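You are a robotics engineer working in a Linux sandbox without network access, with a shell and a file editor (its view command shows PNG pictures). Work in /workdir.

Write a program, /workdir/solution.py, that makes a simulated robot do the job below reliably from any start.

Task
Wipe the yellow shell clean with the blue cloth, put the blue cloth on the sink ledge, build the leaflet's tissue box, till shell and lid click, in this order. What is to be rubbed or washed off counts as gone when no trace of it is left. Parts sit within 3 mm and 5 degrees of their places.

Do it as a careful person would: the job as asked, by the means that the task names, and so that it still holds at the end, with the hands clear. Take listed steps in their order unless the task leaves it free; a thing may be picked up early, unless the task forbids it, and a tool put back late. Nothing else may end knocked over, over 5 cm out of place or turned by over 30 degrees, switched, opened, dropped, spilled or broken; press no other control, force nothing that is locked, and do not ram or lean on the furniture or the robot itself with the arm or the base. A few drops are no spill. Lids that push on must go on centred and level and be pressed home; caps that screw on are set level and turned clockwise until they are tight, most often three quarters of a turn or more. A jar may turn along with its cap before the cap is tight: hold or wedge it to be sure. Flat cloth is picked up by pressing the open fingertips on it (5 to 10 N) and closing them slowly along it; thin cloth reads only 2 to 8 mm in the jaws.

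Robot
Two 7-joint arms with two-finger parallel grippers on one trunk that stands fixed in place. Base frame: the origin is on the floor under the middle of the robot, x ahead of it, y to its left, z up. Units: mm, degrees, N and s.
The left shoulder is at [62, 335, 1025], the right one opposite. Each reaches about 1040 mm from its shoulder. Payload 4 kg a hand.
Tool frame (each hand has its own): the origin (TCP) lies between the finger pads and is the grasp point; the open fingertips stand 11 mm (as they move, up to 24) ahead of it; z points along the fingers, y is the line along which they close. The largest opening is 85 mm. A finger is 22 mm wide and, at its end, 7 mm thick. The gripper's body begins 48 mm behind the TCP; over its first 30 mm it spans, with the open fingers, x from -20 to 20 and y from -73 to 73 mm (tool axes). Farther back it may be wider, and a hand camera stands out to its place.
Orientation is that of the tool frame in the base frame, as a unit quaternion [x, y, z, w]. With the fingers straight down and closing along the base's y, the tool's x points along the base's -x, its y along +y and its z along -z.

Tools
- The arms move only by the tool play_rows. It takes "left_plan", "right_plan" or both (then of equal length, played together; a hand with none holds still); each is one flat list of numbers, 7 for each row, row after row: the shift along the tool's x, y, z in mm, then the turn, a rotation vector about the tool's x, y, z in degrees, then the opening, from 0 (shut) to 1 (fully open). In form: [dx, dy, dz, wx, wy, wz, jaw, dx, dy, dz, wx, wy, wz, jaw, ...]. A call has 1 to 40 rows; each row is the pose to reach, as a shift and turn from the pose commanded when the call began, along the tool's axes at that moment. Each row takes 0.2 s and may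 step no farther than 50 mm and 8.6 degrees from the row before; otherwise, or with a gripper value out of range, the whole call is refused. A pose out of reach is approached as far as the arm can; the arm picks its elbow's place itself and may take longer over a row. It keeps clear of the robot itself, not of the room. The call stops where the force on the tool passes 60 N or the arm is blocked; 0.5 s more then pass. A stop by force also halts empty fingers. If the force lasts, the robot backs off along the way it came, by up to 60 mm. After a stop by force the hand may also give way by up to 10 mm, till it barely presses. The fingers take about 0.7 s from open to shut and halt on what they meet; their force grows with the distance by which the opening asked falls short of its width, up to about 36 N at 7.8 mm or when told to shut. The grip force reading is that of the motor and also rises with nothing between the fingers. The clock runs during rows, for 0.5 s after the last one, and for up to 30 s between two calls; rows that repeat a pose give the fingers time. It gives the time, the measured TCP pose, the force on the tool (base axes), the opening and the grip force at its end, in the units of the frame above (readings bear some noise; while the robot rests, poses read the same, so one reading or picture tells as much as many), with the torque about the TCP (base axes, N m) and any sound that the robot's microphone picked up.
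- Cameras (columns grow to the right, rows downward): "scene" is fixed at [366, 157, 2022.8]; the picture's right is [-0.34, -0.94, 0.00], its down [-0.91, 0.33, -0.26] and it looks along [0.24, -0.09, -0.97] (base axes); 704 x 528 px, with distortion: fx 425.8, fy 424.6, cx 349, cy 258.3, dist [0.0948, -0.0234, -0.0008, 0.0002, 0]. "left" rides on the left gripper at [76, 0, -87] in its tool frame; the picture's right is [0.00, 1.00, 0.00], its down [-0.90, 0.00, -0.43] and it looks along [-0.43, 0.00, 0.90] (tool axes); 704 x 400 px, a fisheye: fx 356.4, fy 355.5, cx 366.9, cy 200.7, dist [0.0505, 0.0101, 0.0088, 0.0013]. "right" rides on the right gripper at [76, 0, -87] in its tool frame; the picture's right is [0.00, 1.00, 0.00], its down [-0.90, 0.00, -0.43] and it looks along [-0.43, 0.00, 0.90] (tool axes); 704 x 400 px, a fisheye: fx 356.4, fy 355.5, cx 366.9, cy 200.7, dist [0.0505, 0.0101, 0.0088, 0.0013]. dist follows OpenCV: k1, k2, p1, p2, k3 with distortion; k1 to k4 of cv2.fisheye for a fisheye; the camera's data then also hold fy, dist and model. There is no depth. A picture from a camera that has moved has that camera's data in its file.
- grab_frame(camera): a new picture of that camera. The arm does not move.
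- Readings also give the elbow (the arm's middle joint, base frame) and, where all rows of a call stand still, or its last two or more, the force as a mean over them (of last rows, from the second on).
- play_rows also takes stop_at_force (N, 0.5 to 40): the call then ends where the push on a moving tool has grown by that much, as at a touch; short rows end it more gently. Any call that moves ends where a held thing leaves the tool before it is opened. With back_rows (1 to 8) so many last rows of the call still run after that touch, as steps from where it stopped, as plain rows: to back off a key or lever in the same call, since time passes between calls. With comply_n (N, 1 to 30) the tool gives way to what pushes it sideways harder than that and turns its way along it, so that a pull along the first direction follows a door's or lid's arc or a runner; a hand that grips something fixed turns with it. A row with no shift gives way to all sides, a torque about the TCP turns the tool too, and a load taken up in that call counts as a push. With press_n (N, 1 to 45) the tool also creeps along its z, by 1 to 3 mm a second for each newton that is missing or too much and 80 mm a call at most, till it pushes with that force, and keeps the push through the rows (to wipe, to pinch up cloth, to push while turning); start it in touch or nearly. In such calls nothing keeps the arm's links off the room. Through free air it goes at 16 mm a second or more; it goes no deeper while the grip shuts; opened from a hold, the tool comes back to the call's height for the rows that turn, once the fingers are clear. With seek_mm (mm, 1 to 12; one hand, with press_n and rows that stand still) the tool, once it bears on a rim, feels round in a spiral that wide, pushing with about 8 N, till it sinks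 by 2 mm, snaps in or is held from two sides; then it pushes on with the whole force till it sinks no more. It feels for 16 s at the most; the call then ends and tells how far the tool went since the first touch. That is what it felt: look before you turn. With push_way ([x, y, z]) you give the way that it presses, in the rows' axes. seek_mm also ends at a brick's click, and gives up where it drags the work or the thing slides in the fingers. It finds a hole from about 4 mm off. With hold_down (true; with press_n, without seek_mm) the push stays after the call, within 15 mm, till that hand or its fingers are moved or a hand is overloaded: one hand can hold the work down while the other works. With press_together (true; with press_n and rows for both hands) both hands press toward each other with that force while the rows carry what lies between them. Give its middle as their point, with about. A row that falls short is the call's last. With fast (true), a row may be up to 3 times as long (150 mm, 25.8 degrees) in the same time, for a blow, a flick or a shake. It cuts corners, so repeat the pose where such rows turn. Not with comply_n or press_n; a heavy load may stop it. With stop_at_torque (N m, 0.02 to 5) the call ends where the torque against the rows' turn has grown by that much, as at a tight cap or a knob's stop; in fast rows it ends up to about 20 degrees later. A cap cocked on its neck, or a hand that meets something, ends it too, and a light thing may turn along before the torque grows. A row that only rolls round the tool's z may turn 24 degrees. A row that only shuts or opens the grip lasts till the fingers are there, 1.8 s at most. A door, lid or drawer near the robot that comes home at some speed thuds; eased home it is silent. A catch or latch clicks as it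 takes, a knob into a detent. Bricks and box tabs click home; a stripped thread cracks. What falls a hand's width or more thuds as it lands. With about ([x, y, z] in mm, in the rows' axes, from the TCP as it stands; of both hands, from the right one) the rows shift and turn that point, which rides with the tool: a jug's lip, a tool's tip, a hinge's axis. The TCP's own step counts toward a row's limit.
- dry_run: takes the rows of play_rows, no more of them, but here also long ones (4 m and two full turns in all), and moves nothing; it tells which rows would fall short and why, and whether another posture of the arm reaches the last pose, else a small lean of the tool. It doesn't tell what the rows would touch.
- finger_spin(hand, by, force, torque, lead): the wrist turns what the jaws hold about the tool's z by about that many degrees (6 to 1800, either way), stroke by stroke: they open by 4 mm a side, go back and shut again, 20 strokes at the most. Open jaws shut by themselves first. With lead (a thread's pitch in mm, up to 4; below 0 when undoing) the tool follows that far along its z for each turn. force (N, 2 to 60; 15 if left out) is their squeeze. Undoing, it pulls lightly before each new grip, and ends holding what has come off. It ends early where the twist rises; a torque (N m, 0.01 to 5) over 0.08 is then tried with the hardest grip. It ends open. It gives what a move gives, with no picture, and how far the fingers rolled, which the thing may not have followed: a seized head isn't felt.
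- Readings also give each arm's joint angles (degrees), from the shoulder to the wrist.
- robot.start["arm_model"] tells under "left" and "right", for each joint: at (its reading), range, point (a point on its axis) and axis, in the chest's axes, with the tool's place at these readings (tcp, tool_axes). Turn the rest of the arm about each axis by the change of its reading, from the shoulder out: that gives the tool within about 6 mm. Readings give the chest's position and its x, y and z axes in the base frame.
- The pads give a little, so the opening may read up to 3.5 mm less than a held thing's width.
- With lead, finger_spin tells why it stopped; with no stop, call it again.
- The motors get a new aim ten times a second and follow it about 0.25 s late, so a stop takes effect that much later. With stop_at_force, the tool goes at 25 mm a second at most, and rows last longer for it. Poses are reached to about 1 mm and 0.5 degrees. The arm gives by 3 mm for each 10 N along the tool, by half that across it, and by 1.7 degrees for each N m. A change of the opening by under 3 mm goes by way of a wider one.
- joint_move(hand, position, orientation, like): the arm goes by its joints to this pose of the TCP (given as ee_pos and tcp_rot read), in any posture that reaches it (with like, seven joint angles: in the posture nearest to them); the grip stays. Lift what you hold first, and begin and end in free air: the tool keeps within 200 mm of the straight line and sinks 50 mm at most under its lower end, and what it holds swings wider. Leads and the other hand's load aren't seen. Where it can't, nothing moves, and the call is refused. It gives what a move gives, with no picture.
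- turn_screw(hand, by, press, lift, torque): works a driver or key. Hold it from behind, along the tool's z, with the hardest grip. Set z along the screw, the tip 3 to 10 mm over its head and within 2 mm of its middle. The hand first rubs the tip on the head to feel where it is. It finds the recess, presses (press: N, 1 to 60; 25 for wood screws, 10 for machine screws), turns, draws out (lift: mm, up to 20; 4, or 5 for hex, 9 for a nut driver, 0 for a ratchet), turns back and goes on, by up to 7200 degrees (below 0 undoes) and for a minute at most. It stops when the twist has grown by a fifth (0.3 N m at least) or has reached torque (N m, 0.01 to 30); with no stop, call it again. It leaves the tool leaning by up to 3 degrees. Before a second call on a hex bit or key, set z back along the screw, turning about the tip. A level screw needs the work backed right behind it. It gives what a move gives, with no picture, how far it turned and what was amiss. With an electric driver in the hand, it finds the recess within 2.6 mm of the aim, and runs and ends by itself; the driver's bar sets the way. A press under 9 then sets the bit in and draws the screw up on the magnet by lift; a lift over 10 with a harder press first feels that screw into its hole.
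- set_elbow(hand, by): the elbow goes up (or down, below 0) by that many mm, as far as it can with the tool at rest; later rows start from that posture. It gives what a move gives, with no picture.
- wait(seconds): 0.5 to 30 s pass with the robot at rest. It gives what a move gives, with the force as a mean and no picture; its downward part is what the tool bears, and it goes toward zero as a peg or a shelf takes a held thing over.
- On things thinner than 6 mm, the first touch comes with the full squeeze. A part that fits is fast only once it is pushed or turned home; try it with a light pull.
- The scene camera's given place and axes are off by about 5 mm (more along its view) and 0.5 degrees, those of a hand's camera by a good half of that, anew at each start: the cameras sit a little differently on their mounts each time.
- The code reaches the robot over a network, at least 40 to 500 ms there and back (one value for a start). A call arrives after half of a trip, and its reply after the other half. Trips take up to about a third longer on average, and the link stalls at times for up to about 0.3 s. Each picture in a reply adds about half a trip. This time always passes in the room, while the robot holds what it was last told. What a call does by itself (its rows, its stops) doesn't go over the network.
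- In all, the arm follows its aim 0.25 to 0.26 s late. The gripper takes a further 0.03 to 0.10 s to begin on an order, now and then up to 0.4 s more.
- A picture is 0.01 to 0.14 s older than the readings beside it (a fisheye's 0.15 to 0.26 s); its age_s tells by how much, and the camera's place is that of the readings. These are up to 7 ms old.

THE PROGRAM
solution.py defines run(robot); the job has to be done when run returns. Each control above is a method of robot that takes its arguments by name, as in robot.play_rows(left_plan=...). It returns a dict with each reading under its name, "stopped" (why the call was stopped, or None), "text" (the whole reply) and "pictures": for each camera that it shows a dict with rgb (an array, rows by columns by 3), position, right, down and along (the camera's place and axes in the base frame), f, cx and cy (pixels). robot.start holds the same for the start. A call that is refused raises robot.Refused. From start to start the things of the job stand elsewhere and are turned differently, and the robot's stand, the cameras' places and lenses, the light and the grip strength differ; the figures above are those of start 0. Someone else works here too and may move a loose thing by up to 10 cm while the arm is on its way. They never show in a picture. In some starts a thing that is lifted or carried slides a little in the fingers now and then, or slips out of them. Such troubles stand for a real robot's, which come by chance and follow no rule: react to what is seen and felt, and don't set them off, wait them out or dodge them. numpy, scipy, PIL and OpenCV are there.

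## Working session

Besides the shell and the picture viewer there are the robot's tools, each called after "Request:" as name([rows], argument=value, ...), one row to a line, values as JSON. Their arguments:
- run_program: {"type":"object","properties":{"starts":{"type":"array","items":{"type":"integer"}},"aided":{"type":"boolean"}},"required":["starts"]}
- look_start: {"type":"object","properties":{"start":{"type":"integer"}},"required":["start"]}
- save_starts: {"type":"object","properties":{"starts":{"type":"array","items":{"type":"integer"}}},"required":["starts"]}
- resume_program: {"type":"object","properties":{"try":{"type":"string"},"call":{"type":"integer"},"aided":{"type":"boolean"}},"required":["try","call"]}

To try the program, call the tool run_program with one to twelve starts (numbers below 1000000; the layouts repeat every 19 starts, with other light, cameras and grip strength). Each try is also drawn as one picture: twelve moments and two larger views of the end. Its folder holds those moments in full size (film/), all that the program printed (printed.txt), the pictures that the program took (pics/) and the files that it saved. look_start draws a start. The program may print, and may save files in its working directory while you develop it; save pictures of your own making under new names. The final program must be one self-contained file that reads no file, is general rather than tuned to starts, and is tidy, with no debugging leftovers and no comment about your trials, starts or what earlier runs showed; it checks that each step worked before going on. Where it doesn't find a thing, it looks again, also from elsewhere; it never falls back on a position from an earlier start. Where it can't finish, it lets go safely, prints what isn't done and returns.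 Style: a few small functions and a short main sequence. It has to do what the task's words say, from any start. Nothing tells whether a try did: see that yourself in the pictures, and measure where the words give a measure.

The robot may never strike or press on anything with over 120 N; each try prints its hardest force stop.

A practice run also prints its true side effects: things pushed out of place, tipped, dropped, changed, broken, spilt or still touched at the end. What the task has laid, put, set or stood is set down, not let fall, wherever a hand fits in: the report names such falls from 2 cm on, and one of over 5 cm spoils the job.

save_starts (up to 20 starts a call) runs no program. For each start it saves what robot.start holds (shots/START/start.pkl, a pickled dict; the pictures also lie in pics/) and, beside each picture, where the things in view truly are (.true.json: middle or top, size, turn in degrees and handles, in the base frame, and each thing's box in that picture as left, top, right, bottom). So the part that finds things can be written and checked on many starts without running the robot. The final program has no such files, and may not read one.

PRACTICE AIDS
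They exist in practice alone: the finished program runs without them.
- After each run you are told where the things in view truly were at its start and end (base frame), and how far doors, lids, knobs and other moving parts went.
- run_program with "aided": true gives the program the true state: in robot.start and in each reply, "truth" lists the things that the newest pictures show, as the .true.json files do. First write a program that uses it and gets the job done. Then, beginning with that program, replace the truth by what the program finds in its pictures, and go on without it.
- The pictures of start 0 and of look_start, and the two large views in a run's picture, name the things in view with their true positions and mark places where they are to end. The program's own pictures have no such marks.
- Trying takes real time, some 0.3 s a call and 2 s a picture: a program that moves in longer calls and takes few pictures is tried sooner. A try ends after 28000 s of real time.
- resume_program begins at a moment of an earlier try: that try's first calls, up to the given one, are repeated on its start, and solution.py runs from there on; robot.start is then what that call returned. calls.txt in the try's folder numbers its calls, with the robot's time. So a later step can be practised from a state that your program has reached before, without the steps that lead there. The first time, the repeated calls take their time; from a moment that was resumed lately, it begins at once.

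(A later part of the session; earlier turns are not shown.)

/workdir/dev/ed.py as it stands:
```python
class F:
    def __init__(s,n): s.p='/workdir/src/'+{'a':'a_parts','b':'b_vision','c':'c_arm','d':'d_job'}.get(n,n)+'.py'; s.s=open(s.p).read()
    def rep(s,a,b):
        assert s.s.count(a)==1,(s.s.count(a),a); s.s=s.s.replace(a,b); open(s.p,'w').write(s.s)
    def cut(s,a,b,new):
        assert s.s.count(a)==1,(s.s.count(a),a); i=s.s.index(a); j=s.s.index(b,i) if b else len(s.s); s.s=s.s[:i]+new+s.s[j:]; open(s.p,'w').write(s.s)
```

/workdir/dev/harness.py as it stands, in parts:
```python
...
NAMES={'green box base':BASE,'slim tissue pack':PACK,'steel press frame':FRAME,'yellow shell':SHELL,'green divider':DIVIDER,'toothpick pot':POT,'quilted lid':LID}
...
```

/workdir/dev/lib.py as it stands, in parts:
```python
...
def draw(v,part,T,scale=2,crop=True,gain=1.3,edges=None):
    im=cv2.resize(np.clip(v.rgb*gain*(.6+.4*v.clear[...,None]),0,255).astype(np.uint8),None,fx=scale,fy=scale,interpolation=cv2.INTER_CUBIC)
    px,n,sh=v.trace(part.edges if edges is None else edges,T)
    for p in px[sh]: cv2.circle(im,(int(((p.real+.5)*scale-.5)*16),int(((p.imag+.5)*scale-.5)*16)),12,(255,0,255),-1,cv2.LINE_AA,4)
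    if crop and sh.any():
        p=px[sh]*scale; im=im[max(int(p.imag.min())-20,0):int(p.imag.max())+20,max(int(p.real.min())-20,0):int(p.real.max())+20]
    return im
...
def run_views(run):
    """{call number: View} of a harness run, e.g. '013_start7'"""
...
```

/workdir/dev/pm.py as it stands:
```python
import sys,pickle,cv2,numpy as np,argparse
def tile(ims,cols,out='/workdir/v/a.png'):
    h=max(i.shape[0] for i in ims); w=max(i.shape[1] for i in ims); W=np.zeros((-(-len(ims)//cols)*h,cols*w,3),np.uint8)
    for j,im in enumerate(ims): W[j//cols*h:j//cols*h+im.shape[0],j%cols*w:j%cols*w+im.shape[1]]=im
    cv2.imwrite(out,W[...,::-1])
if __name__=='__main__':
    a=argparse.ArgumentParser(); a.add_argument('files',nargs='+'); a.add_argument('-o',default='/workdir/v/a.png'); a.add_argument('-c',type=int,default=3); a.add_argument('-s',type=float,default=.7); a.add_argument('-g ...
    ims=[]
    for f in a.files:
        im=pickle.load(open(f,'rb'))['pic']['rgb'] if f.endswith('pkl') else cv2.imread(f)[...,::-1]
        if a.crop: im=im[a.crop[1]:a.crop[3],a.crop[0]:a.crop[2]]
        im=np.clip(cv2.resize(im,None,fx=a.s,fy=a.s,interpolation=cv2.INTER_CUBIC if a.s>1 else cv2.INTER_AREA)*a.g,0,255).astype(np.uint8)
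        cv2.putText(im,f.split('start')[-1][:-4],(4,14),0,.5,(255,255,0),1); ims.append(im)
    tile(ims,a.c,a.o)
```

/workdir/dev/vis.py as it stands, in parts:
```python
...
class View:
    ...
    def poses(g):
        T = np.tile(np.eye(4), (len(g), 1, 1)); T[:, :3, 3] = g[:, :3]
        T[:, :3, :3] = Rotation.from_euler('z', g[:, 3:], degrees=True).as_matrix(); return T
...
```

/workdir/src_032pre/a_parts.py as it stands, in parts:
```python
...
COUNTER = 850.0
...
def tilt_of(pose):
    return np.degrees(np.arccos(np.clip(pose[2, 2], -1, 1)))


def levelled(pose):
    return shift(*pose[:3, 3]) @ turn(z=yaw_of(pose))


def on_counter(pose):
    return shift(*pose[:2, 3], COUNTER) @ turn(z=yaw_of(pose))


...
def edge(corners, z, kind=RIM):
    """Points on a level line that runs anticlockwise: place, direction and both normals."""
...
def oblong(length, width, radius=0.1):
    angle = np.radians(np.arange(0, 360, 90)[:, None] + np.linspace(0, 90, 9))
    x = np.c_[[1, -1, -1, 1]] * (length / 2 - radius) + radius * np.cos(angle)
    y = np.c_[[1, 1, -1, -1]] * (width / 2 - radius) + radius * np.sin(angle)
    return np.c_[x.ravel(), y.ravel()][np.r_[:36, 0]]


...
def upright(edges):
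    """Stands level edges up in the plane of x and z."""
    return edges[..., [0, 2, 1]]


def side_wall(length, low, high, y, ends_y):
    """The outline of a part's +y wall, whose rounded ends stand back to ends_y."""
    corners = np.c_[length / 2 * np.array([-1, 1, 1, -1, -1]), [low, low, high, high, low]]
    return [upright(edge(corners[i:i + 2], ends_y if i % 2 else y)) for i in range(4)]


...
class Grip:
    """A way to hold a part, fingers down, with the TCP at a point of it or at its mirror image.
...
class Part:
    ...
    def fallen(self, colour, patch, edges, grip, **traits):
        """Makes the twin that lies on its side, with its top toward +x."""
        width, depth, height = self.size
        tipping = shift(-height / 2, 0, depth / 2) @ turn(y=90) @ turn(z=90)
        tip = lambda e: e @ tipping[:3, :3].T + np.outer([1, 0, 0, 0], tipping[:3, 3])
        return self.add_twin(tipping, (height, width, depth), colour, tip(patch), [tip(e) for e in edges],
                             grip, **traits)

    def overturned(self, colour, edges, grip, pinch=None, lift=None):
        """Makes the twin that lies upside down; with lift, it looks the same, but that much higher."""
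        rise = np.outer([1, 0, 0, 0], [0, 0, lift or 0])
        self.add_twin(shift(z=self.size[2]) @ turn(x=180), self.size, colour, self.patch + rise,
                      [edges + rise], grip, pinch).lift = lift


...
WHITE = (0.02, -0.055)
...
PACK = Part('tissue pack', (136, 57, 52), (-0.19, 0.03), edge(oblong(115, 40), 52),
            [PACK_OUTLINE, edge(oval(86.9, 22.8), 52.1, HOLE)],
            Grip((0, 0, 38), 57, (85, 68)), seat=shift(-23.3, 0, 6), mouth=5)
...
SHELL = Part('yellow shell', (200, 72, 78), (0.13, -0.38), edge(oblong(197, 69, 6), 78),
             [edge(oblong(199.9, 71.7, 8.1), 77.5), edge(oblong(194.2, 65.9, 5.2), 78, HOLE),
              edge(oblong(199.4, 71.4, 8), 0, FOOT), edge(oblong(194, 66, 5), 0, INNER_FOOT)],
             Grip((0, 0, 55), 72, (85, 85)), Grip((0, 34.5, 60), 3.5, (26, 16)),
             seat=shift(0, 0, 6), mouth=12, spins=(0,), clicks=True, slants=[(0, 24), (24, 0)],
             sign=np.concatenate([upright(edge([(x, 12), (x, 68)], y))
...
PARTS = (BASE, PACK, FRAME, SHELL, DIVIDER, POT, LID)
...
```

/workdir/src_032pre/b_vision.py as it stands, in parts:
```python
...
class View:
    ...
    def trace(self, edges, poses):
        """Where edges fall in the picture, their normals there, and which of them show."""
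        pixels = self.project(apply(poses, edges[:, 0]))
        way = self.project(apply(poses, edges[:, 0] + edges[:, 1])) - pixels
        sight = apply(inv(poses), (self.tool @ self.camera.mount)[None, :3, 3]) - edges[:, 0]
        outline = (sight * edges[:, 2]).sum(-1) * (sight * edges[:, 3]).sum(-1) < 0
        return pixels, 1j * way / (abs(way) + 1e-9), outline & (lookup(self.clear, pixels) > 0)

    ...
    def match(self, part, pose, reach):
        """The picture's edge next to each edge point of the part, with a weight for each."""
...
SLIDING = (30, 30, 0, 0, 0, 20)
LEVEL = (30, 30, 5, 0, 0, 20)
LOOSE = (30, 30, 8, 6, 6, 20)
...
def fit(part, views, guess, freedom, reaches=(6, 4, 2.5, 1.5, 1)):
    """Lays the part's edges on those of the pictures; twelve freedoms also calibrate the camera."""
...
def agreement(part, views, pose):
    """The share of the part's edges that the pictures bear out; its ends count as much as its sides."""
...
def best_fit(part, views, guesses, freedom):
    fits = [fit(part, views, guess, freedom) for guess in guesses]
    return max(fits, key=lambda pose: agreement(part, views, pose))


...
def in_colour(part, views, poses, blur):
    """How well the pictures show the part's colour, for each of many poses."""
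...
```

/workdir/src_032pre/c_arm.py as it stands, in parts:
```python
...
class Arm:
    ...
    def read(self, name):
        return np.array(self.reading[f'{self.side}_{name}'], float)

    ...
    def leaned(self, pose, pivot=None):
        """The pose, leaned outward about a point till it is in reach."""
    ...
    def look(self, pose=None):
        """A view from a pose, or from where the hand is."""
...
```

```bash
cd /workdir; cat dev/t6.py; cat dev/t3.py; cat dev/drop4.py; cat dev/dB.py; cat dev/roll.py; cat mk.sh; nproc
```

```text
from lib import *
def show(run,ns,shape,free=LOOSE):
    V=run_views(run); vs=[V[max(k for k in V if k<=n)] for n in ns]; T=vs[-1].poses[shape]; P=fit(shape,vs,fit(shape,vs[:1],T,SLIDING,(10,6,4,2.5,1.5)),free); L=fit(shape,vs,levelled(P),LEVEL,(2.5,1.5,1))
    x=vs[-1].things[[k for k in NAMES if NAMES[k].name==shape.name][0]]
    for Q in P,L: print(run,ns,[round(float(agreement(shape,[v],Q)),2) for v in vs],'tilt %.1f'%tilt_of(Q),((Q@np.r_[0,0,shape.size[2]/2,1])[:3]-x['centre']).round(1),in_colour(shape,vs,Q[None],2).round(2))
for ns in (151,154),(176,179),(236,239): show('031_start117',ns,PACK.twins[0])
show('031_start120',(306,309),SHELL.twins[0]); show('031_start120',(278,281),SHELL.twins[0])
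for run,ns,shape in ('031_start117',(167,194,208,254),PACK.twins[0]),('031_start120',(297,),SHELL.twins[0]):
    V=run_views(run)
    for n in ns:
        v=V[n]; x=v.things[[k for k in NAMES if NAMES[k].name==shape.name][0]]
        for hold in shape.grip.holds:
            Q=best_fit(shape,[v],[shift(z=-z)@v.tool@inv(hold) for z in range(0,36,7)],HELD); e=(Q@np.r_[0,0,shape.size[2]/2,1])[:3]-x['centre']
            if norm(e)<40: print(run,n,e.round(1),round(agreement(shape,[v],Q),2)); break
from lib import *
import re,multiprocessing as mp
exec(compile(open('/workdir/src/c_arm.py').read()+open('/workdir/src/d_job.py').read(),'cd','exec'))
cv2.setNumThreads(1)
want=sys.argv[1].split(','); jobs=[]
for f in sorted(glob.glob('/workdir/runs/*/log.txt')):
    run=f.split('/')[-2]
    if not sys.argv[2]<=run[:3]<=sys.argv[3]: continue
    L=open(f).read().splitlines()
    for l,prev in zip(L[1:],L):
        m=re.search(r'#(\d+) += spot (\w+?)_* ',l); q=re.search(r'find \w+ \((-?\d+),(-?\d+)',prev)
        if m and q and m.group(2) in want: jobs.append((run,int(m.group(1)),m.group(2),np.array([float(q.group(1)),float(q.group(2))]),l))
def job(a):
    run,n,name,mid,l=a; V=run_views(run); ks=[k for k in V if k<=n][-2:]; views=[V[k] for k in ks]; part=SHORT[name]
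    b=Bench.__new__(Bench); b.poses={p:T for p,T in views[-1].poses.items() if p in PARTS}; b.built=[BASE]; b.homes={0:0}; b.overturned={}
    log=[]; global agreement,right_face
    rf=right_face
    def spy(p,v,T):
        log.append('%d:%.2f/%.2f/t%.0f'%(0 if p in PARTS else 1+part.twins.index(p),agreement(p,v,T),in_colour(p,v,T[None],2)[0],tilt_of(T))); return rf(p,v,T)
    right_face=spy; t=time.time()
    r=b.spot([part,*(t for t in part.twins if t.lift is None)],views,mid,200); right_face=rf
    sh=b.fallen(part) or part; x=views[-1].things.get([k for k in NAMES if NAMES[k] is part][0],dict(centre=[0,0,0],tilt=-1))
    e=(b.poses[sh]@np.r_[0,0,sh.size[2]/2,1])[:3]-x['centre']
    return '%s %d %s %s shape %d truetilt %d err %s %s %.0fs'%(run,n,name,r,0 if sh is part else 1+part.twins.index(sh),x['tilt'],e.round(),' '.join(log),time.time()-t)
for s in mp.Pool(os.cpu_count()).imap(job,jobs): print(s,flush=True)

# ---- injector 4: one drop of each part near its seat; a part that cannot be recovered is skipped
H.rng=None; H.drop={}; H.n0=0
_play=Arm.play
def play(self,rows,**o):
    p=self.load; b=H.bench
    if H.rng is None:
        H.rng=np.random.default_rng(int(self.robot.start['pictures']['left']['rgb'].sum())+SEED); H.drop={q:max(H.rng.uniform(*r),1.5) for q,r in DROP.items()}
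    if p in H.drop and b.built and not o:
        rows=np.array(rows,float); seat=b.poses[BASE]@p.seat
        d=[norm((self.pose@nudge(r[:6])@self.held-seat)[:2,3]) for r in rows]
        if min(d)<H.drop[p]:
            k=int(np.argmax(np.array(d)<H.drop[p])); want=H.drop.pop(p)
            if k:
                f=(d[k-1]-want)/(d[k-1]-d[k]); rows[k,:6]=rows[k-1,:6]+f*(rows[k,:6]-rows[k-1,:6])
            _play(self,rows[:k+1]); P('DROP',brief(p),'at %.0f'%want,brief(self.pose))
            self.reading=self.robot.play_rows(**{self.side+'_plan':[0,0,0,0,0,0,min((self.read('grip_width')+14)/85,1)]*2+[0,0,-20,0,0,0,1]})
            self.load=None; self.opening=85; self.take_reply(self.reading)
            self.take_reply(self.robot.wait(seconds=1)); self.robot.grab_frame(camera='scene'); x=truth(p); P('LANDED',brief(p),x['centre'],'tilt',x['tilt'],rel(p))
            raise Setback('it slipped out of the fingers',shift(*self.pose[:2,3],COUNTER))
    return _play(self,rows,**o)
Arm.play=play
_persist=Bench.persist
def persist(b,p,step,*a):
    def limited():
        if b.built and H.n-H.n0>400: raise GiveUp('too long')
        return step()
    return _persist(b,p,limited,*a)
Bench.persist=persist
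def build(b):
    b.persist(BASE,b.place_base); b.built.append(BASE)
    for p in PARTS[1:]:
        H.n0=H.n
        try: b.add(p); P('RESULT',brief(p),'ok',H.n-H.n0,rel(p))
        except GiveUp as e:
            P('RESULT',brief(p),'FAILED',e,H.n-H.n0,rel(p)); print('FAILED',p.name,e); b.let_go()
            if p in (PACK,SHELL): raise
            b.poses.pop(p,None); b.poses.pop(b.fallen(p),None); b.poses[p]=b.homes[p]
Bench.build=build
for n in ('slide_box',): wrap(Bench,n)
SEED=2; DROP={SHELL:(45,90)}

# ---- injector 5: the pack is let fall once while rolled over; the build ends after the shell
_insert2=Bench.insert; H.rolled=False
def insert(b,arm,p):
    if p is PACK and not H.rolled:
        H.rolled=True; s=b.poses[p]; top=shift(z=COUNTER+165-arm.pose[2,3])@arm.pose
        goal=min((top@turn(x=a) for a in (-62,62)),key=lambda T:arm.excess(T)-50*arm.sign*(-T[1,2]))
        arm.follow([top,goal]); arm.grip(85); arm.take_reply(arm.robot.wait(seconds=1.5)); arm.follow([shift(z=30)@top]); arm.robot.grab_frame(camera='scene'); x=truth(p); P('LANDED',brief(p),x['centre'],'tilt',x['tilt'],rel(p))
        raise Setback('it slipped out of the fingers',s)
    return _insert2(b,arm,p)
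Bench.insert=insert
PARTS_=PARTS
def build(b):
    b.persist(BASE,b.place_base); b.built.append(BASE)
    for p in PARTS[1:4]:
        H.n0=H.n
        try: b.add(p); P('RESULT',brief(p),'ok',H.n-H.n0,rel(p))
        except GiveUp as e: P('RESULT',brief(p),'FAILED',e,H.n-H.n0,rel(p)); raise
Bench.build=build
#!/bin/bash
# mk.sh [extra files]: builds solution.py
cd /workdir; { cat src/a_parts.py; echo; cat src/b_vision.py; echo; cat src/c_arm.py; echo; cat src/d_job.py; for f in "$@"; do cat dev/$f.py; done; } > solution.py; python3 -c "import solution"
2
```

```bash
cd /workdir/dev; cat > e35.py <<'E'
from ed import F
a=F('a')
a.rep('''PACK.fallen(WHITE, upright(edge(oblong(115, 36) + (0, 26), 28.5)), side_wall(133, 0.4, 51.6, 24.7, 26.5),
            Grip((0, 48, 43), 52, (76, 64), 90))''','''PACK.fallen(PACK.colour, upright(edge([(-55, 7), (55, 7)], 28.5)), side_wall(132, 2.5, 49.5, 26.5, 26.5),
            Grip((0, 48, 43), 52, (76, 64), 90), spins=(0,), yaws=range(0, 360, 9))''')
E
python3 e35.py; cat lib.py | head -60; OMP_NUM_THREADS=1 python3 t6.py
```

```text
import pickle,os,glob,sys,time
exec(compile(open('/workdir/src/a_parts.py').read()+open('/workdir/src/b_vision.py').read(),'ab','exec'))
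from pm import tile
np.set_printoptions(suppress=True,linewidth=200)
NAMES={'green box base':BASE,'slim tissue pack':PACK,'steel press frame':FRAME,'yellow shell':SHELL,'green divider':DIVIDER,'toothpick pot':POT,'quilted lid':LID}
SHORT={p.name.split()[-1]:p for p in PARTS}
def true_pose(x):
    p=NAMES[x['name']]; return shift(*x['centre'][:2],x['centre'][2]-p.size[2]/2 if x['tilt']>0 else x['foot_top_z'][0])@turn(z=x['yaw']+90*(p is DIVIDER))
def diff(T,G,sym=180):
    D=inv(G)@T; return np.r_[D[:3,3],np.degrees(np.arcsin(D[:2,2])),(yaw_of(D)+sym/2)%sym-sym/2]
def draw(v,part,T,scale=2,crop=True,gain=1.3,edges=None):
    im=cv2.resize(np.clip(v.rgb*gain*(.6+.4*v.clear[...,None]),0,255).astype(np.uint8),None,fx=scale,fy=scale,interpolation=cv2.INTER_CUBIC)
    px,n,sh=v.trace(part.edges if edges is None else edges,T)
    for p in px[sh]: cv2.circle(im,(int(((p.real+.5)*scale-.5)*16),int(((p.imag+.5)*scale-.5)*16)),12,(255,0,255),-1,cv2.LINE_AA,4)
    if crop and sh.any():
        p=px[sh]*scale; im=im[max(int(p.imag.min())-20,0):int(p.imag.max())+20,max(int(p.real.min())-20,0):int(p.real.max())+20]
    return im
S10=[0,1,3,6,8,9,12,13,15,16]; NOM=shift(76,0,-87)@turn(y=-25.5)@turn(z=90); M10=pickle.load(open('/workdir/dev/mounts.pkl','rb')); _C={}
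def raw10(s,n): return pickle.load(open(f'/workdir/runs/010_start{s}/{n}.pkl','rb'))
def view10(s,n):
    d=raw10(s,n); c=d['cam']; r=d['read']
    T=shift(*r[c+'_ee_pos']); T[:3,:3]=Rotation.from_quat(r[c+'_tcp_rot']).as_matrix()
    if (s,c) not in _C:
        C=_C[s,c]=Camera(d['pic'],T); C.mount=NOM@nudge(M10[s,c]); C.white=np.median(chroma(raw10(s,'sv_'+c)['pic']['rgb'][:230]),(0,1))
    v=View(d['pic'],_C[s,c],T,r[c+'_grip_width']); v.things={x['name']:x for x in d['truth']}
    v.truth={NAMES[x['name']]:true_pose(x) for x in d['truth'] if x['name'] in NAMES}
    return v
import json
BYNAME={p.name:p for p in PARTS}; BYNAME.update({p.name+"_"*(i+1):t for p in PARTS for i,t in enumerate(p.twins)})
def run_views(run):
    """{call number: View} of a harness run, e.g. '013_start7'"""
    out={}; D='/workdir/runs/'+run; M=pickle.load(open(D+'/views.pkl','rb')); F=sorted(f for f in glob.glob(D+'/pics/*.png') if not os.path.basename(f).startswith('000') and 'scene' not in f)
    F.sort(key=lambda f:int(os.path.basename(f).split('_')[0]))
    assert len(F)==len(M),(len(F),len(M))
    class Lazy(dict):
        def __getitem__(s,n):
            m,f=dict.__getitem__(s,n); pic=json.load(open(f[:-3]+'json')); pic['rgb']=cv2.imread(f)[...,::-1]
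            C=Camera(pic,m['tool']); C.given=C.mount; C.mount=m['mount']; C.white=m['white']; v=View(pic,C,m['tool'],m['opening']); v.n=n; v.side=m['side']; v.raw=pic['rgb']
            v.things=m['truth']; v.truth={NAMES[k]:true_pose(x) for k,x in m['truth'].items() if k in NAMES}; v.poses={BYNAME[k]:T for k,T in m['poses'].items()}; return v
    return Lazy({m['n']:(m,f) for m,f in zip(M,F)})
def label(im,t):
    im=np.ascontiguousarray(im); cv2.putText(im,str(t),(3,13),0,.45,(255,255,0),1); return im
def small(v,s=.5,g=1.2): return label(np.clip(cv2.resize(v.raw,None,fx=s,fy=s,interpolation=cv2.INTER_AREA)*g,0,255).astype(np.uint8),'%d%s'%(v.n,v.side[0]))
031_start117 (151, 154) [0.75, 0.61] tilt 3.1 [ 0.2 -1.8  3.5] [0.93]
031_start117 (151, 154) [0.4, 0.19] tilt 0.0 [ 0.3 -2.7  2.8] [0.92]
031_start117 (176, 179) [0.68, 0.67] tilt 1.1 [0.1 0.3 2.3] [0.92]
031_start117 (176, 179) [0.54, 0.86] tilt 0.0 [-0.4  1.5  2.8] [0.92]
031_start117 (236, 239) [0.7, 0.68] tilt 1.6 [0.1 0.3 2. ] [0.92]
031_start117 (236, 239) [0.65, 0.63] tilt 0.0 [-0.1  0.5  1.1] [0.92]
031_start120 (306, 309) [0.95, 0.91] tilt 0.6 [-1.  -0.  -0.2] [0.85]
031_start120 (306, 309) [0.85, 0.91] tilt 0.0 [-0.6 -0.1 -0.4] [0.85]
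031_start120 (278, 281) [0.92, 0.79] tilt 1.4 [-0.2 -0.6 -0.2] [0.85]
031_start120 (278, 281) [0.78, 0.89] tilt 0.0 [-0.7 -0.3 -0.3] [0.85]
031_start117 167 [-1.6 -0.   1.9] 0.73
031_start117 194 [  1.4 -12.2  -2.6] 0.45
031_start117 208 [-2.1  1.1  5.7] 0.5
031_start117 254 [-1.2 -2.4  2.5] 0.58
031_start120 297 [-0.  -0.2 -0.4] 0.56
```

```bash
cd /workdir/dev; cat > t7.py <<'E'
from lib import *
V=run_views('031_start117'); shape=PACK.twins[0]; ims=[]
for ns in (151,154),(176,179),(236,239):
    vs=[V[max(k for k in V if k<=n)] for n in ns]; T=vs[-1].poses[shape]
    x=vs[-1].things['slim tissue pack']; print(x)
    P=fit(shape,vs,fit(shape,vs[:1],T,SLIDING,(10,6,4,2.5,1.5)),LOOSE)
    for v in vs:
        im=draw(v,shape,P,2); ims.append(cv2.resize(im,None,fx=420/max(im.shape),fy=420/max(im.shape)))
H=np.zeros((840,1260,3),np.uint8)
for i,im in enumerate(ims): H[(i%2)*420:(i%2)*420+im.shape[0],(i//2)*420:(i//2)*420+im.shape[1]]=im
cv2.imwrite('/workdir/v/a.png',H[...,::-1])
E
OMP_NUM_THREADS=1 python3 t7.py
```

```text
{'name': 'slim tissue pack', 'centre': [645.0, 223.0, 878.0], 'size': [136.0, 57.0, 52.0], 'yaw': 7.0, 'tilt': 90, 'foot_top_z': [850.0, 907.0]}
{'name': 'slim tissue pack', 'centre': [564.0, 155.0, 878.0], 'size': [136.0, 57.0, 52.0], 'yaw': -75.0, 'tilt': 90, 'foot_top_z': [850.0, 907.0]}
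{'name': 'slim tissue pack', 'centre': [569.0, 154.0, 878.0], 'size': [136.0, 57.0, 52.0], 'yaw': -75.0, 'tilt': 90, 'foot_top_z': [850.0, 907.0]}
```

View /workdir/v/a.png

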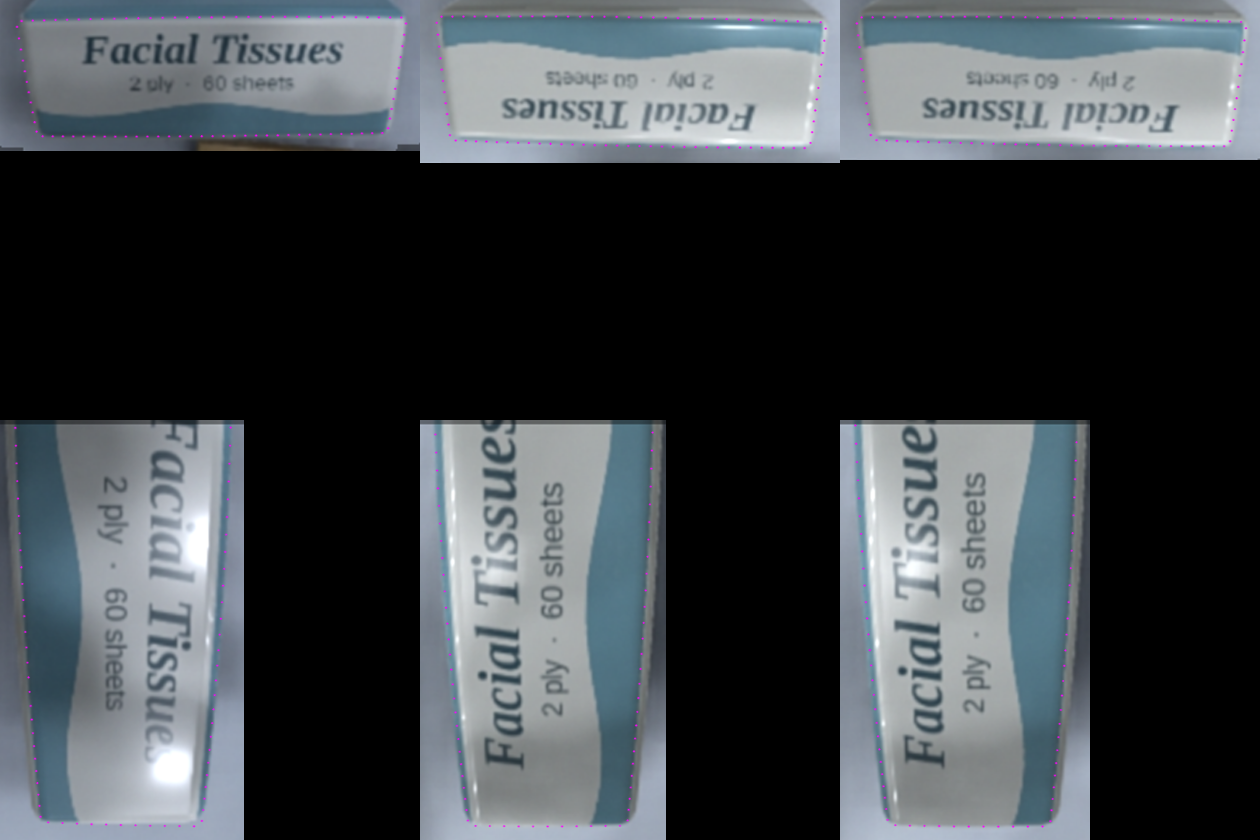

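```bash
cd /workdir/dev; cat > t8.py <<'E'
from lib import *
import itertools
V=run_views('031_start117'); shape=PACK.twins[0]
sets=[[V[max(k for k in V if k<=n)] for n in ns] for ns in ((151,154),(176,179),(236,239))]
def make(y,lo,hi,L,ey,a,b,per,ph):
    x=np.arange(62,-63,-4.)
    E=[upright(edge([(-62,z),(62,z)],y)) for z in (lo,hi)]+[upright(edge(np.c_[x,a+b*np.cos(2*np.pi*(x-ph)/per)],y+2))]+side_wall(L,lo,hi,y,ey)[1::2]
    PACK.twins[:]=[]; return PACK.fallen(PACK.colour, upright(edge([(-55, 7), (55, 7)], 28.5)), E, Grip((0, 48, 43), 52, (76, 64), 90), spins=(0,), yaws=range(0, 360, 9))
T0=[fit(shape,vs,fit(shape,vs[:1],vs[-1].poses[shape],SLIDING,(10,6,4,2.5,1.5)),LOOSE) for vs in sets]
def score(p,verbose=False):
    s=make(*p); tot=0
    for vs,T in zip(sets,T0):
        T=levelled(T); T[2,3]=COUNTER; P=fit(s,vs,T,SLIDING,(4,2.5,1.5,1))
        for v in vs:
            px,_,vis=v.trace(s.edges,P); f,_,w=v.match(s,P,1.5); tot+=(w*np.exp(-abs(f-px)**2/1.5)).sum()/vis.sum()
        if verbose:
            Q=fit(s,vs,P,LOOSE); x=vs[-1].things['slim tissue pack']; print([round(agreement(s,[v],P),2) for v in vs],[round(agreement(s,[v],Q),2) for v in vs],tilt_of(Q),((Q@np.r_[0,0,s.size[2]/2,1])[:3]-x['centre']).round(1))
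    return tot/6
p=np.array([26.5,2.5,49.5,132,26.5,13.5,3,93,0]); st=np.array([1,1,1,1.5,1.5,.7,.5,4,2.]); best=score(p,True); print(best)
for it in range(7):
    imp=False
    for i in range(len(p)):
        for sg in (1,-1):
            q=p.copy(); q[i]+=sg*st[i]; c=score(q)
            if c>best: best,p,imp=c,q,True; break
    if not imp or it==3: st/=2
    print(best,p.round(2),flush=True)
score(p,True)
E
OMP_NUM_THREADS=1 timeout 500 python3 t8.py
```

```text
[np.float64(0.61), np.float64(0.64)] [np.float64(0.69), np.float64(0.63)] 2.1117837810904225 [-1.4 -0.6  0.9]
[np.float64(0.64), np.float64(0.63)] [np.float64(0.84), np.float64(0.62)] 4.368561714970162 [ 2.2 -0.1  1. ]
[np.float64(0.56), np.float64(0.6)] [np.float64(0.72), np.float64(0.48)] 4.199657890663712 [1.8 0.  1.1]
0.5479558755858887
0.7402276044044807 [ 27.5   1.5  49.5 133.5  25.   13.5   2.5  89.    0. ]
0.7416567963852921 [ 27.5   1.5  49.5 135.   25.   13.5   2.5  89.    0. ]
0.7416567963852921 [ 27.5   1.5  49.5 135.   25.   13.5   2.5  89.    0. ]
0.7712642507187545 [ 27.5    2.    50.   135.    25.    13.85   2.5   89.     0.  ]
0.7800470729241614 [ 27.5    2.25  50.   135.    24.62  13.85   2.62  89.     0.  ]
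0.7950011264202538 [ 27.75   2.25  50.   135.38  24.62  13.85   2.62  89.     0.  ]
0.7950011264202538 [ 27.75   2.25  50.   135.38  24.62  13.85   2.62  89.     0.  ]
[np.float64(0.67), np.float64(0.74)] [np.float64(0.68), np.float64(0.5)] 1.8227099605822192 [-1.3  0.1 -0.9]
[np.float64(0.74), np.float64(0.87)] [np.float64(0.84), np.float64(0.57)] 4.2583646211151285 [ 2.1  0.  -0.7]
[np.float64(0.75), np.float64(0.84)] [np.float64(0.85), np.float64(0.51)] 3.9744940764001173 [ 1.7 -0.1 -0.7]
```

```bash
cd /workdir/dev; cat > e36.py <<'E'
from ed import F
a=F('a')
a.rep('''PACK.fallen(PACK.colour, upright(edge([(-55, 7), (55, 7)], 28.5)), side_wall(132, 2.5, 49.5, 26.5, 26.5),
            Grip((0, 48, 43), 52, (76, 64), 90), spins=(0,), yaws=range(0, 360, 9))''','''PACK.fallen(PACK.colour, upright(edge([(-55, 7), (55, 7)], 28.5)),
            [upright(edge(line, 28)) for line in PACK_PRINT] + side_wall(135.4, 2.2, 50, 28, 24.6)[1::2],
            Grip((0, 48, 43), 52, (76, 64), 90), spins=(0,), yaws=range(0, 360, 9))''')
a.rep('''WHITE = (0.02, -0.055)
''','''PACK_PRINT = [[(-62, 2.2), (62, 2.2)], [(-62, 50), (62, 50)],
              [(x, 13.9 + 2.6 * np.cos(x / 14.2)) for x in range(62, -63, -4)]]
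''')
a.rep('PACK.overturned(WHITE,','PACK.overturned((0.02, -0.055),')
E
python3 e36.py; OMP_NUM_THREADS=1 python3 t6.py; OMP_NUM_THREADS=1 timeout 500 python3 t3.py pack 029 031
```

```text
031_start117 (151, 154) [0.75, 0.58] tilt 4.2 [-0.3 -1.6  0.7] [0.93]
031_start117 (151, 154) [0.61, 0.32] tilt 0.0 [-0.3 -1.7  1.6] [0.92]
031_start117 (176, 179) [0.84, 0.59] tilt 5.2 [ 2.5  0.1 -0.5] [0.92]
031_start117 (176, 179) [0.56, 0.38] tilt 0.0 [3.8 1.  0.5] [0.9]
031_start117 (236, 239) [0.82, 0.54] tilt 5.0 [ 2.1 -0.1 -0.5] [0.92]
031_start117 (236, 239) [0.47, 0.38] tilt 0.0 [ 3.5  0.3 -0.4] [0.91]
031_start120 (306, 309) [0.95, 0.91] tilt 0.6 [-1.  -0.  -0.2] [0.85]
031_start120 (306, 309) [0.85, 0.91] tilt 0.0 [-0.6 -0.1 -0.4] [0.85]
031_start120 (278, 281) [0.92, 0.79] tilt 1.4 [-0.2 -0.6 -0.2] [0.85]
031_start120 (278, 281) [0.78, 0.89] tilt 0.0 [-0.7 -0.3 -0.3] [0.85]
031_start117 167 [-1.   0.5  1.8] 0.71
031_start117 194 [  1.5 -13.8  -6.6] 0.42
031_start117 208 [-2.4  0.9  5.8] 0.55
031_start117 254 [-1.  -1.3  2.1] 0.53
031_start120 297 [-0.  -0.2 -0.4] 0.56
029_start120 285 pack True shape 0 truetilt -1 err [820. 339. 885.] 0:0.95/0.76/t1 2s
029_start120 399 pack True shape 0 truetilt -1 err [600.  67. 885.] 0:0.82/0.81/t2 2s
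029_start120 423 pack True shape 0 truetilt -1 err [600.  67. 885.] 0:0.86/0.81/t2 2s
029_start120 461 pack True shape 0 truetilt -1 err [600.  67. 886.] 0:0.87/0.81/t2 2s
029_start123 117 pack True shape 0 truetilt -1 err [456. 253. 876.] 0:0.95/0.82/t1 2s
029_start123 328 pack True shape 0 truetilt -1 err [446.  20. 882.] 0:0.83/0.86/t1 2s
029_start123 458 pack True shape 0 truetilt -1 err [447.  15. 883.] 0:0.95/0.87/t1 2s
030_start11 94 pack True shape 0 truetilt 20 err [-0. -0. -0.] 0:0.97/0.89/t19 1:0.68/0.90/t6 2:0.47/0.57/t0 7s
030_start114 118 pack True shape 0 truetilt 14 err [-1.  0. -0.] 0:0.94/0.86/t14 1:0.77/0.85/t14 2:0.83/0.55/t6 6s
030_start114 212 pack True shape 0 truetilt 0 err [-1.  0.  0.] 0:0.91/0.81/t1 2s
030_start117 101 pack True shape 0 truetilt 0 err [-0. -1. -0.] 0:0.96/0.82/t0 2s
030_start120 138 pack True shape 0 truetilt 4 err [0. 1. 0.] 0:0.96/0.76/t4 2s
030_start122 89 pack True shape 0 truetilt 0 err [ 1. -0.  1.] 0:0.90/0.82/t1 2s
030_start123 102 pack True shape 0 truetilt 2 err [-2.  0.  1.] 0:0.81/0.86/t3 2s
030_start123 197 pack True shape 0 truetilt 0 err [-1. -0.  1.] 0:0.92/0.86/t0 2s
030_start13 118 pack True shape 1 truetilt 90 err [-3. -2. -1.] 0:0.62/0.37/t18 1:0.84/0.88/t7 4s
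030_start13 150 pack True shape 2 truetilt 90 err [ 4.  1. -2.] 0:0.51/0.46/t14 1:0.77/0.84/t9 2:0.78/0.69/t18 6s
030_start13 168 pack True shape 1 truetilt 90 err [-4. -2. -1.] 0:0.48/0.38/t16 1:0.80/0.85/t9 2:0.73/0.69/t18 6s
030_start13 225 pack True shape 1 truetilt 90 err [-4. -2. -1.] 0:0.56/0.38/t14 1:0.78/0.90/t10 2:0.70/0.68/t16 6s
030_start13 243 pack True shape 1 truetilt 90 err [ 2.  1. -2.] 0:0.61/0.35/t14 1:0.74/0.90/t7 2:0.72/0.74/t16 6s
030_start13 275 pack True shape 2 truetilt 90 err [ 4.  2. -3.] 0:0.58/0.36/t14 1:0.72/0.90/t7 2:0.72/0.73/t20 6s
030_start13 293 pack True shape 2 truetilt 90 err [ 2.  1. -2.] 0:0.60/0.38/t14 1:0.68/0.90/t7 2:0.73/0.73/t16 6s
030_start13 325 pack True shape 1 truetilt 90 err [ 2.  1. -2.] 0:0.59/0.33/t13 1:0.74/0.90/t6 2:0.73/0.73/t15 6s
030_start16 83 pack True shape 0 truetilt 0 err [-1.  1.  1.] 0:0.91/0.86/t0 2s
030_start2 130 pack True shape 0 truetilt 0 err [ 1.  0. -0.] 0:0.94/0.88/t0 2s
030_start2 172 pack True shape 2 truetilt 174 err [-0.  1. -0.] 0:0.25/0.10/t5 1:0.42/0.31/t4 2:0.86/0.89/t7 6s
030_start2 223 pack True shape 2 truetilt 180 err [-1. -0.  1.] 0:0.54/0.03/t4 1:0.57/0.04/t4 2:0.83/0.91/t0 6s
030_start2 275 pack True shape 2 truetilt 180 err [ 0. -0.  1.] 0:0.56/0.03/t3 1:0.53/0.09/t4 2:0.90/0.91/t0 6s
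030_start2 325 pack True shape 2 truetilt 180 err [-0. -0.  2.] 0:0.61/0.03/t3 1:0.53/0.10/t4 2:0.87/0.91/t0 6s
030_start2 357 pack True shape 2 truetilt 180 err [ 1. -1.  2.] 0:0.64/0.03/t3 1:0.52/0.07/t3 2:0.90/0.91/t1 7s
030_start2 375 pack True shape 2 truetilt 180 err [-0. -1.  2.] 0:0.54/0.03/t3 1:0.55/0.09/t5 2:0.83/0.91/t0 7s
030_start2 407 pack True shape 2 truetilt 180 err [-0. -0.  2.] 0:0.56/0.03/t3 1:0.53/0.12/t5 2:0.87/0.91/t0 6s
031_start114 110 pack True shape 0 truetilt 0 err [ 0. -0.  1.] 0:0.97/0.83/t0 2s
031_start117 148 pack True shape 1 truetilt 90 err [-1.  1. -1.] 0:0.61/0.37/t15 1:0.82/0.91/t4 5s
031_start117 232 pack True shape 1 truetilt 90 err [ 3.  1. -0.] 0:0.73/0.33/t18 1:0.83/0.75/t9 4s
031_start117 582 pack True shape 0 truetilt 0 err [-1. -1.  1.] 0:0.80/0.84/t2 2s
031_start120 110 pack True shape 0 truetilt 0 err [-0. -1. -1.] 0:0.96/0.76/t1 2s
031_start13 114 pack True shape 0 truetilt 7 err [-1.  0. -1.] 0:0.96/0.90/t7 2s
031_start13 146 pack True shape 0 truetilt 0 err [-1. -1.  0.] 0:0.97/0.88/t1 2s
```

```bash
cd /workdir/dev; python3 - <<'E'
s=open('t8.py').read()
s=s.replace("def make(y,lo,hi,L,ey,a,b,per,ph):","def make(y,lo,hi,L,ey,a,b,per,y2,y3):").replace("for z in (lo,hi)]","for z,y in ((lo,y),(hi,y2))]").replace("(x-ph)/per)],y+2))","x/per)],y3))")
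s=s.replace("p=np.array([26.5,2.5,49.5,132,26.5,13.5,3,93,0]); st=np.array([1,1,1,1.5,1.5,.7,.5,4,2.])","p=np.array([27.75,2.25,50,135.4,24.6,13.85,2.6,89,27.75,29.7]); st=np.array([1.4,1,1,1.5,1.5,.7,.5,3,1.4,1.4])")
open('t8.py','w').write(s)
E
OMP_NUM_THREADS=1 timeout 500 python3 t8.py
```

```text
[np.float64(0.67), np.float64(0.74)] [np.float64(0.65), np.float64(0.65)] 1.1382772127993181 [-1.1 -0.3 -0.5]
[np.float64(0.54), np.float64(0.47)] [np.float64(0.84), np.float64(0.57)] 4.234481221511847 [ 2.1  0.  -0.7]
[np.float64(0.51), np.float64(0.5)] [np.float64(0.84), np.float64(0.52)] 4.017400725027163 [ 1.7 -0.1 -0.7]
0.5042273067868537
0.5886316348073696 [ 27.75   2.25  51.   133.9   24.6   13.85   2.6   92.    26.35  28.3 ]
0.6110430146126874 [ 26.35   2.25  51.   133.9   24.6   13.85   2.6   95.    26.35  28.3 ]
0.6110430146126874 [ 26.35   2.25  51.   133.9   24.6   13.85   2.6   95.    26.35  28.3 ]
0.6145981241140813 [ 26.35   2.25  51.   133.15  24.6   13.85   2.6   95.    26.35  28.3 ]
0.6224529780051479 [ 26.35   2.25  51.   133.52  24.6   14.02   2.6   95.    26.7   28.3 ]
0.6224529780051479 [ 26.35   2.25  51.   133.52  24.6   14.02   2.6   95.    26.7   28.3 ]
0.6224529780051479 [ 26.35   2.25  51.   133.52  24.6   14.02   2.6   95.    26.7   28.3 ]
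[np.float64(0.71), np.float64(0.79)] [np.float64(0.77), np.float64(0.78)] 1.9712092905701617 [-1.4  0.5  0.4]
[np.float64(0.65), np.float64(0.69)] [np.float64(0.86), np.float64(0.64)] 6.264929529784957 [ 3.   0.  -0.1]
[np.float64(0.58), np.float64(0.69)] [np.float64(0.73), np.float64(0.51)] 6.158709028589846 [ 2.7 -0.2 -0. ]
```

```bash
cd /workdir/dev; cat > e37.py <<'E'
from ed import F
a=F('a')
a.rep('''            [upright(edge(line, 28)) for line in PACK_PRINT] + side_wall(135.4, 2.2, 50, 28, 24.6)[1::2],
''','''            [upright(edge(*line)) for line in PACK_PRINT] + side_wall(135.4, 2.2, 50, 27.8, 24.6)[1::2],
''')
a.rep('''PACK_PRINT = [[(-62, 2.2), (62, 2.2)], [(-62, 50), (62, 50)],
              [(x, 13.9 + 2.6 * np.cos(x / 14.2)) for x in range(62, -63, -4)]]
''','''PACK_PRINT = [([(-62, 2.2), (62, 2.2)], 27.8), ([(-62, 50), (62, 50)], 27.8),
              ([(x, 13.9 + 2.6 * np.cos(x / 14.2)) for x in range(62, -63, -4)], 29.6)]
''')
b=F('b')
b.rep('''def best_fit(part, views, guesses, freedom):
    fits = [fit(part, views, guess, freedom) for guess in guesses]
''','''def best_fit(part, views, guesses, *how):
    fits = [fit(part, views, guess, *how) for guess in guesses]
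''')
b.rep('''    return in_colour(part, views, pose[None], 2)[0] >= {PACK.name: 0.4, SHELL.name: 0.6}.get(part.name, 0)
''','''    least = 0.77 if part is PACK.twins[-1] else {PACK.name: 0.4, SHELL.name: 0.6}.get(part.name, 0)
    return in_colour(part, views, pose[None], 2)[0] >= least
''')
d=F('d')
d.rep('''        pose = fit(part, views, guess, SLIDING, (10, 6, 4, 2.5, 1.5))
        views.append(arm.look(arm.leaned(pose @ above, pose @ hold)))
        pose = best_fit(part, views, [pose, fit(part, views, pose, LEVEL)], LOOSE)
        level = fit(part, views, levelled(pose), LEVEL, (2.5, 1.5, 1))
''','''        rough = fit(part, views, guess, SLIDING, (10, 6, 4, 2.5, 1.5))
        views.append(arm.look(arm.leaned(rough @ above, rough @ hold)))
        pose = best_fit(part, views, [rough, fit(part, views, rough, LEVEL)], LOOSE)
        starts = [pose] if part in PARTS else [pose, rough, on_counter(rough)]
        level = best_fit(part, views, map(levelled, starts), LEVEL, (2.5, 1.5, 1))
''')
E
python3 e37.py; cat > t6b.py <<'E'
from lib import *
def show(run,ns,shape):
    V=run_views(run); views=[V[max(k for k in V if k<=n)] for n in ns]; guess=views[-1].poses[shape]; part=shape
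    rough=fit(part,views[:1],guess,SLIDING,(10,6,4,2.5,1.5))
    pose = best_fit(part, views, [rough, fit(part, views, rough, LEVEL)], LOOSE)
    level = best_fit(part, views, map(levelled, [pose, rough, on_counter(rough)]), LEVEL, (2.5, 1.5, 1))
    x=views[-1].things[[k for k in NAMES if NAMES[k].name==shape.name][0]]
    for Q in pose,level: print(run,ns,[round(float(agreement(shape,[v],Q)),2) for v in views],round(agreement(shape,views,Q),2),'tilt %.1f'%tilt_of(Q),((Q@np.r_[0,0,shape.size[2]/2,1])[:3]-x['centre']).round(1),in_colour(shape,views,Q[None],2).round(2))
for ns in (151,154),(176,179),(236,239): show('031_start117',ns,PACK.twins[0])
E
OMP_NUM_THREADS=1 python3 t6b.py; grep -n "best_fit\|def wrap\|locate" harness.py | head
```

```text
031_start117 (151, 154) [0.75, 0.79] 0.8 tilt 3.8 [-0.3 -2.1  1. ] [0.93]
031_start117 (151, 154) [0.67, 0.74] 0.74 tilt 0.0 [-0.5 -0.7  0.4] [0.92]
031_start117 (176, 179) [0.86, 0.58] 0.78 tilt 4.2 [ 2.1  0.  -0.8] [0.92]
031_start117 (176, 179) [0.72, 0.87] 0.82 tilt 0.0 [-0.  -0.1  0.4] [0.92]
031_start117 (236, 239) [0.84, 0.52] 0.74 tilt 3.9 [ 1.7 -0.2 -0.8] [0.92]
031_start117 (236, 239) [0.7, 0.84] 0.8 tilt 0.0 [-0.3 -0.2  0.3] [0.92]
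53:def wrap(cls,name,after=None,before=True):
81:wrap(Bench,'locate',lambda b,r,arm,p,h:'%s %s ag %s'%(brief(p),err(p,r),H.heard[-2:]),False)
```

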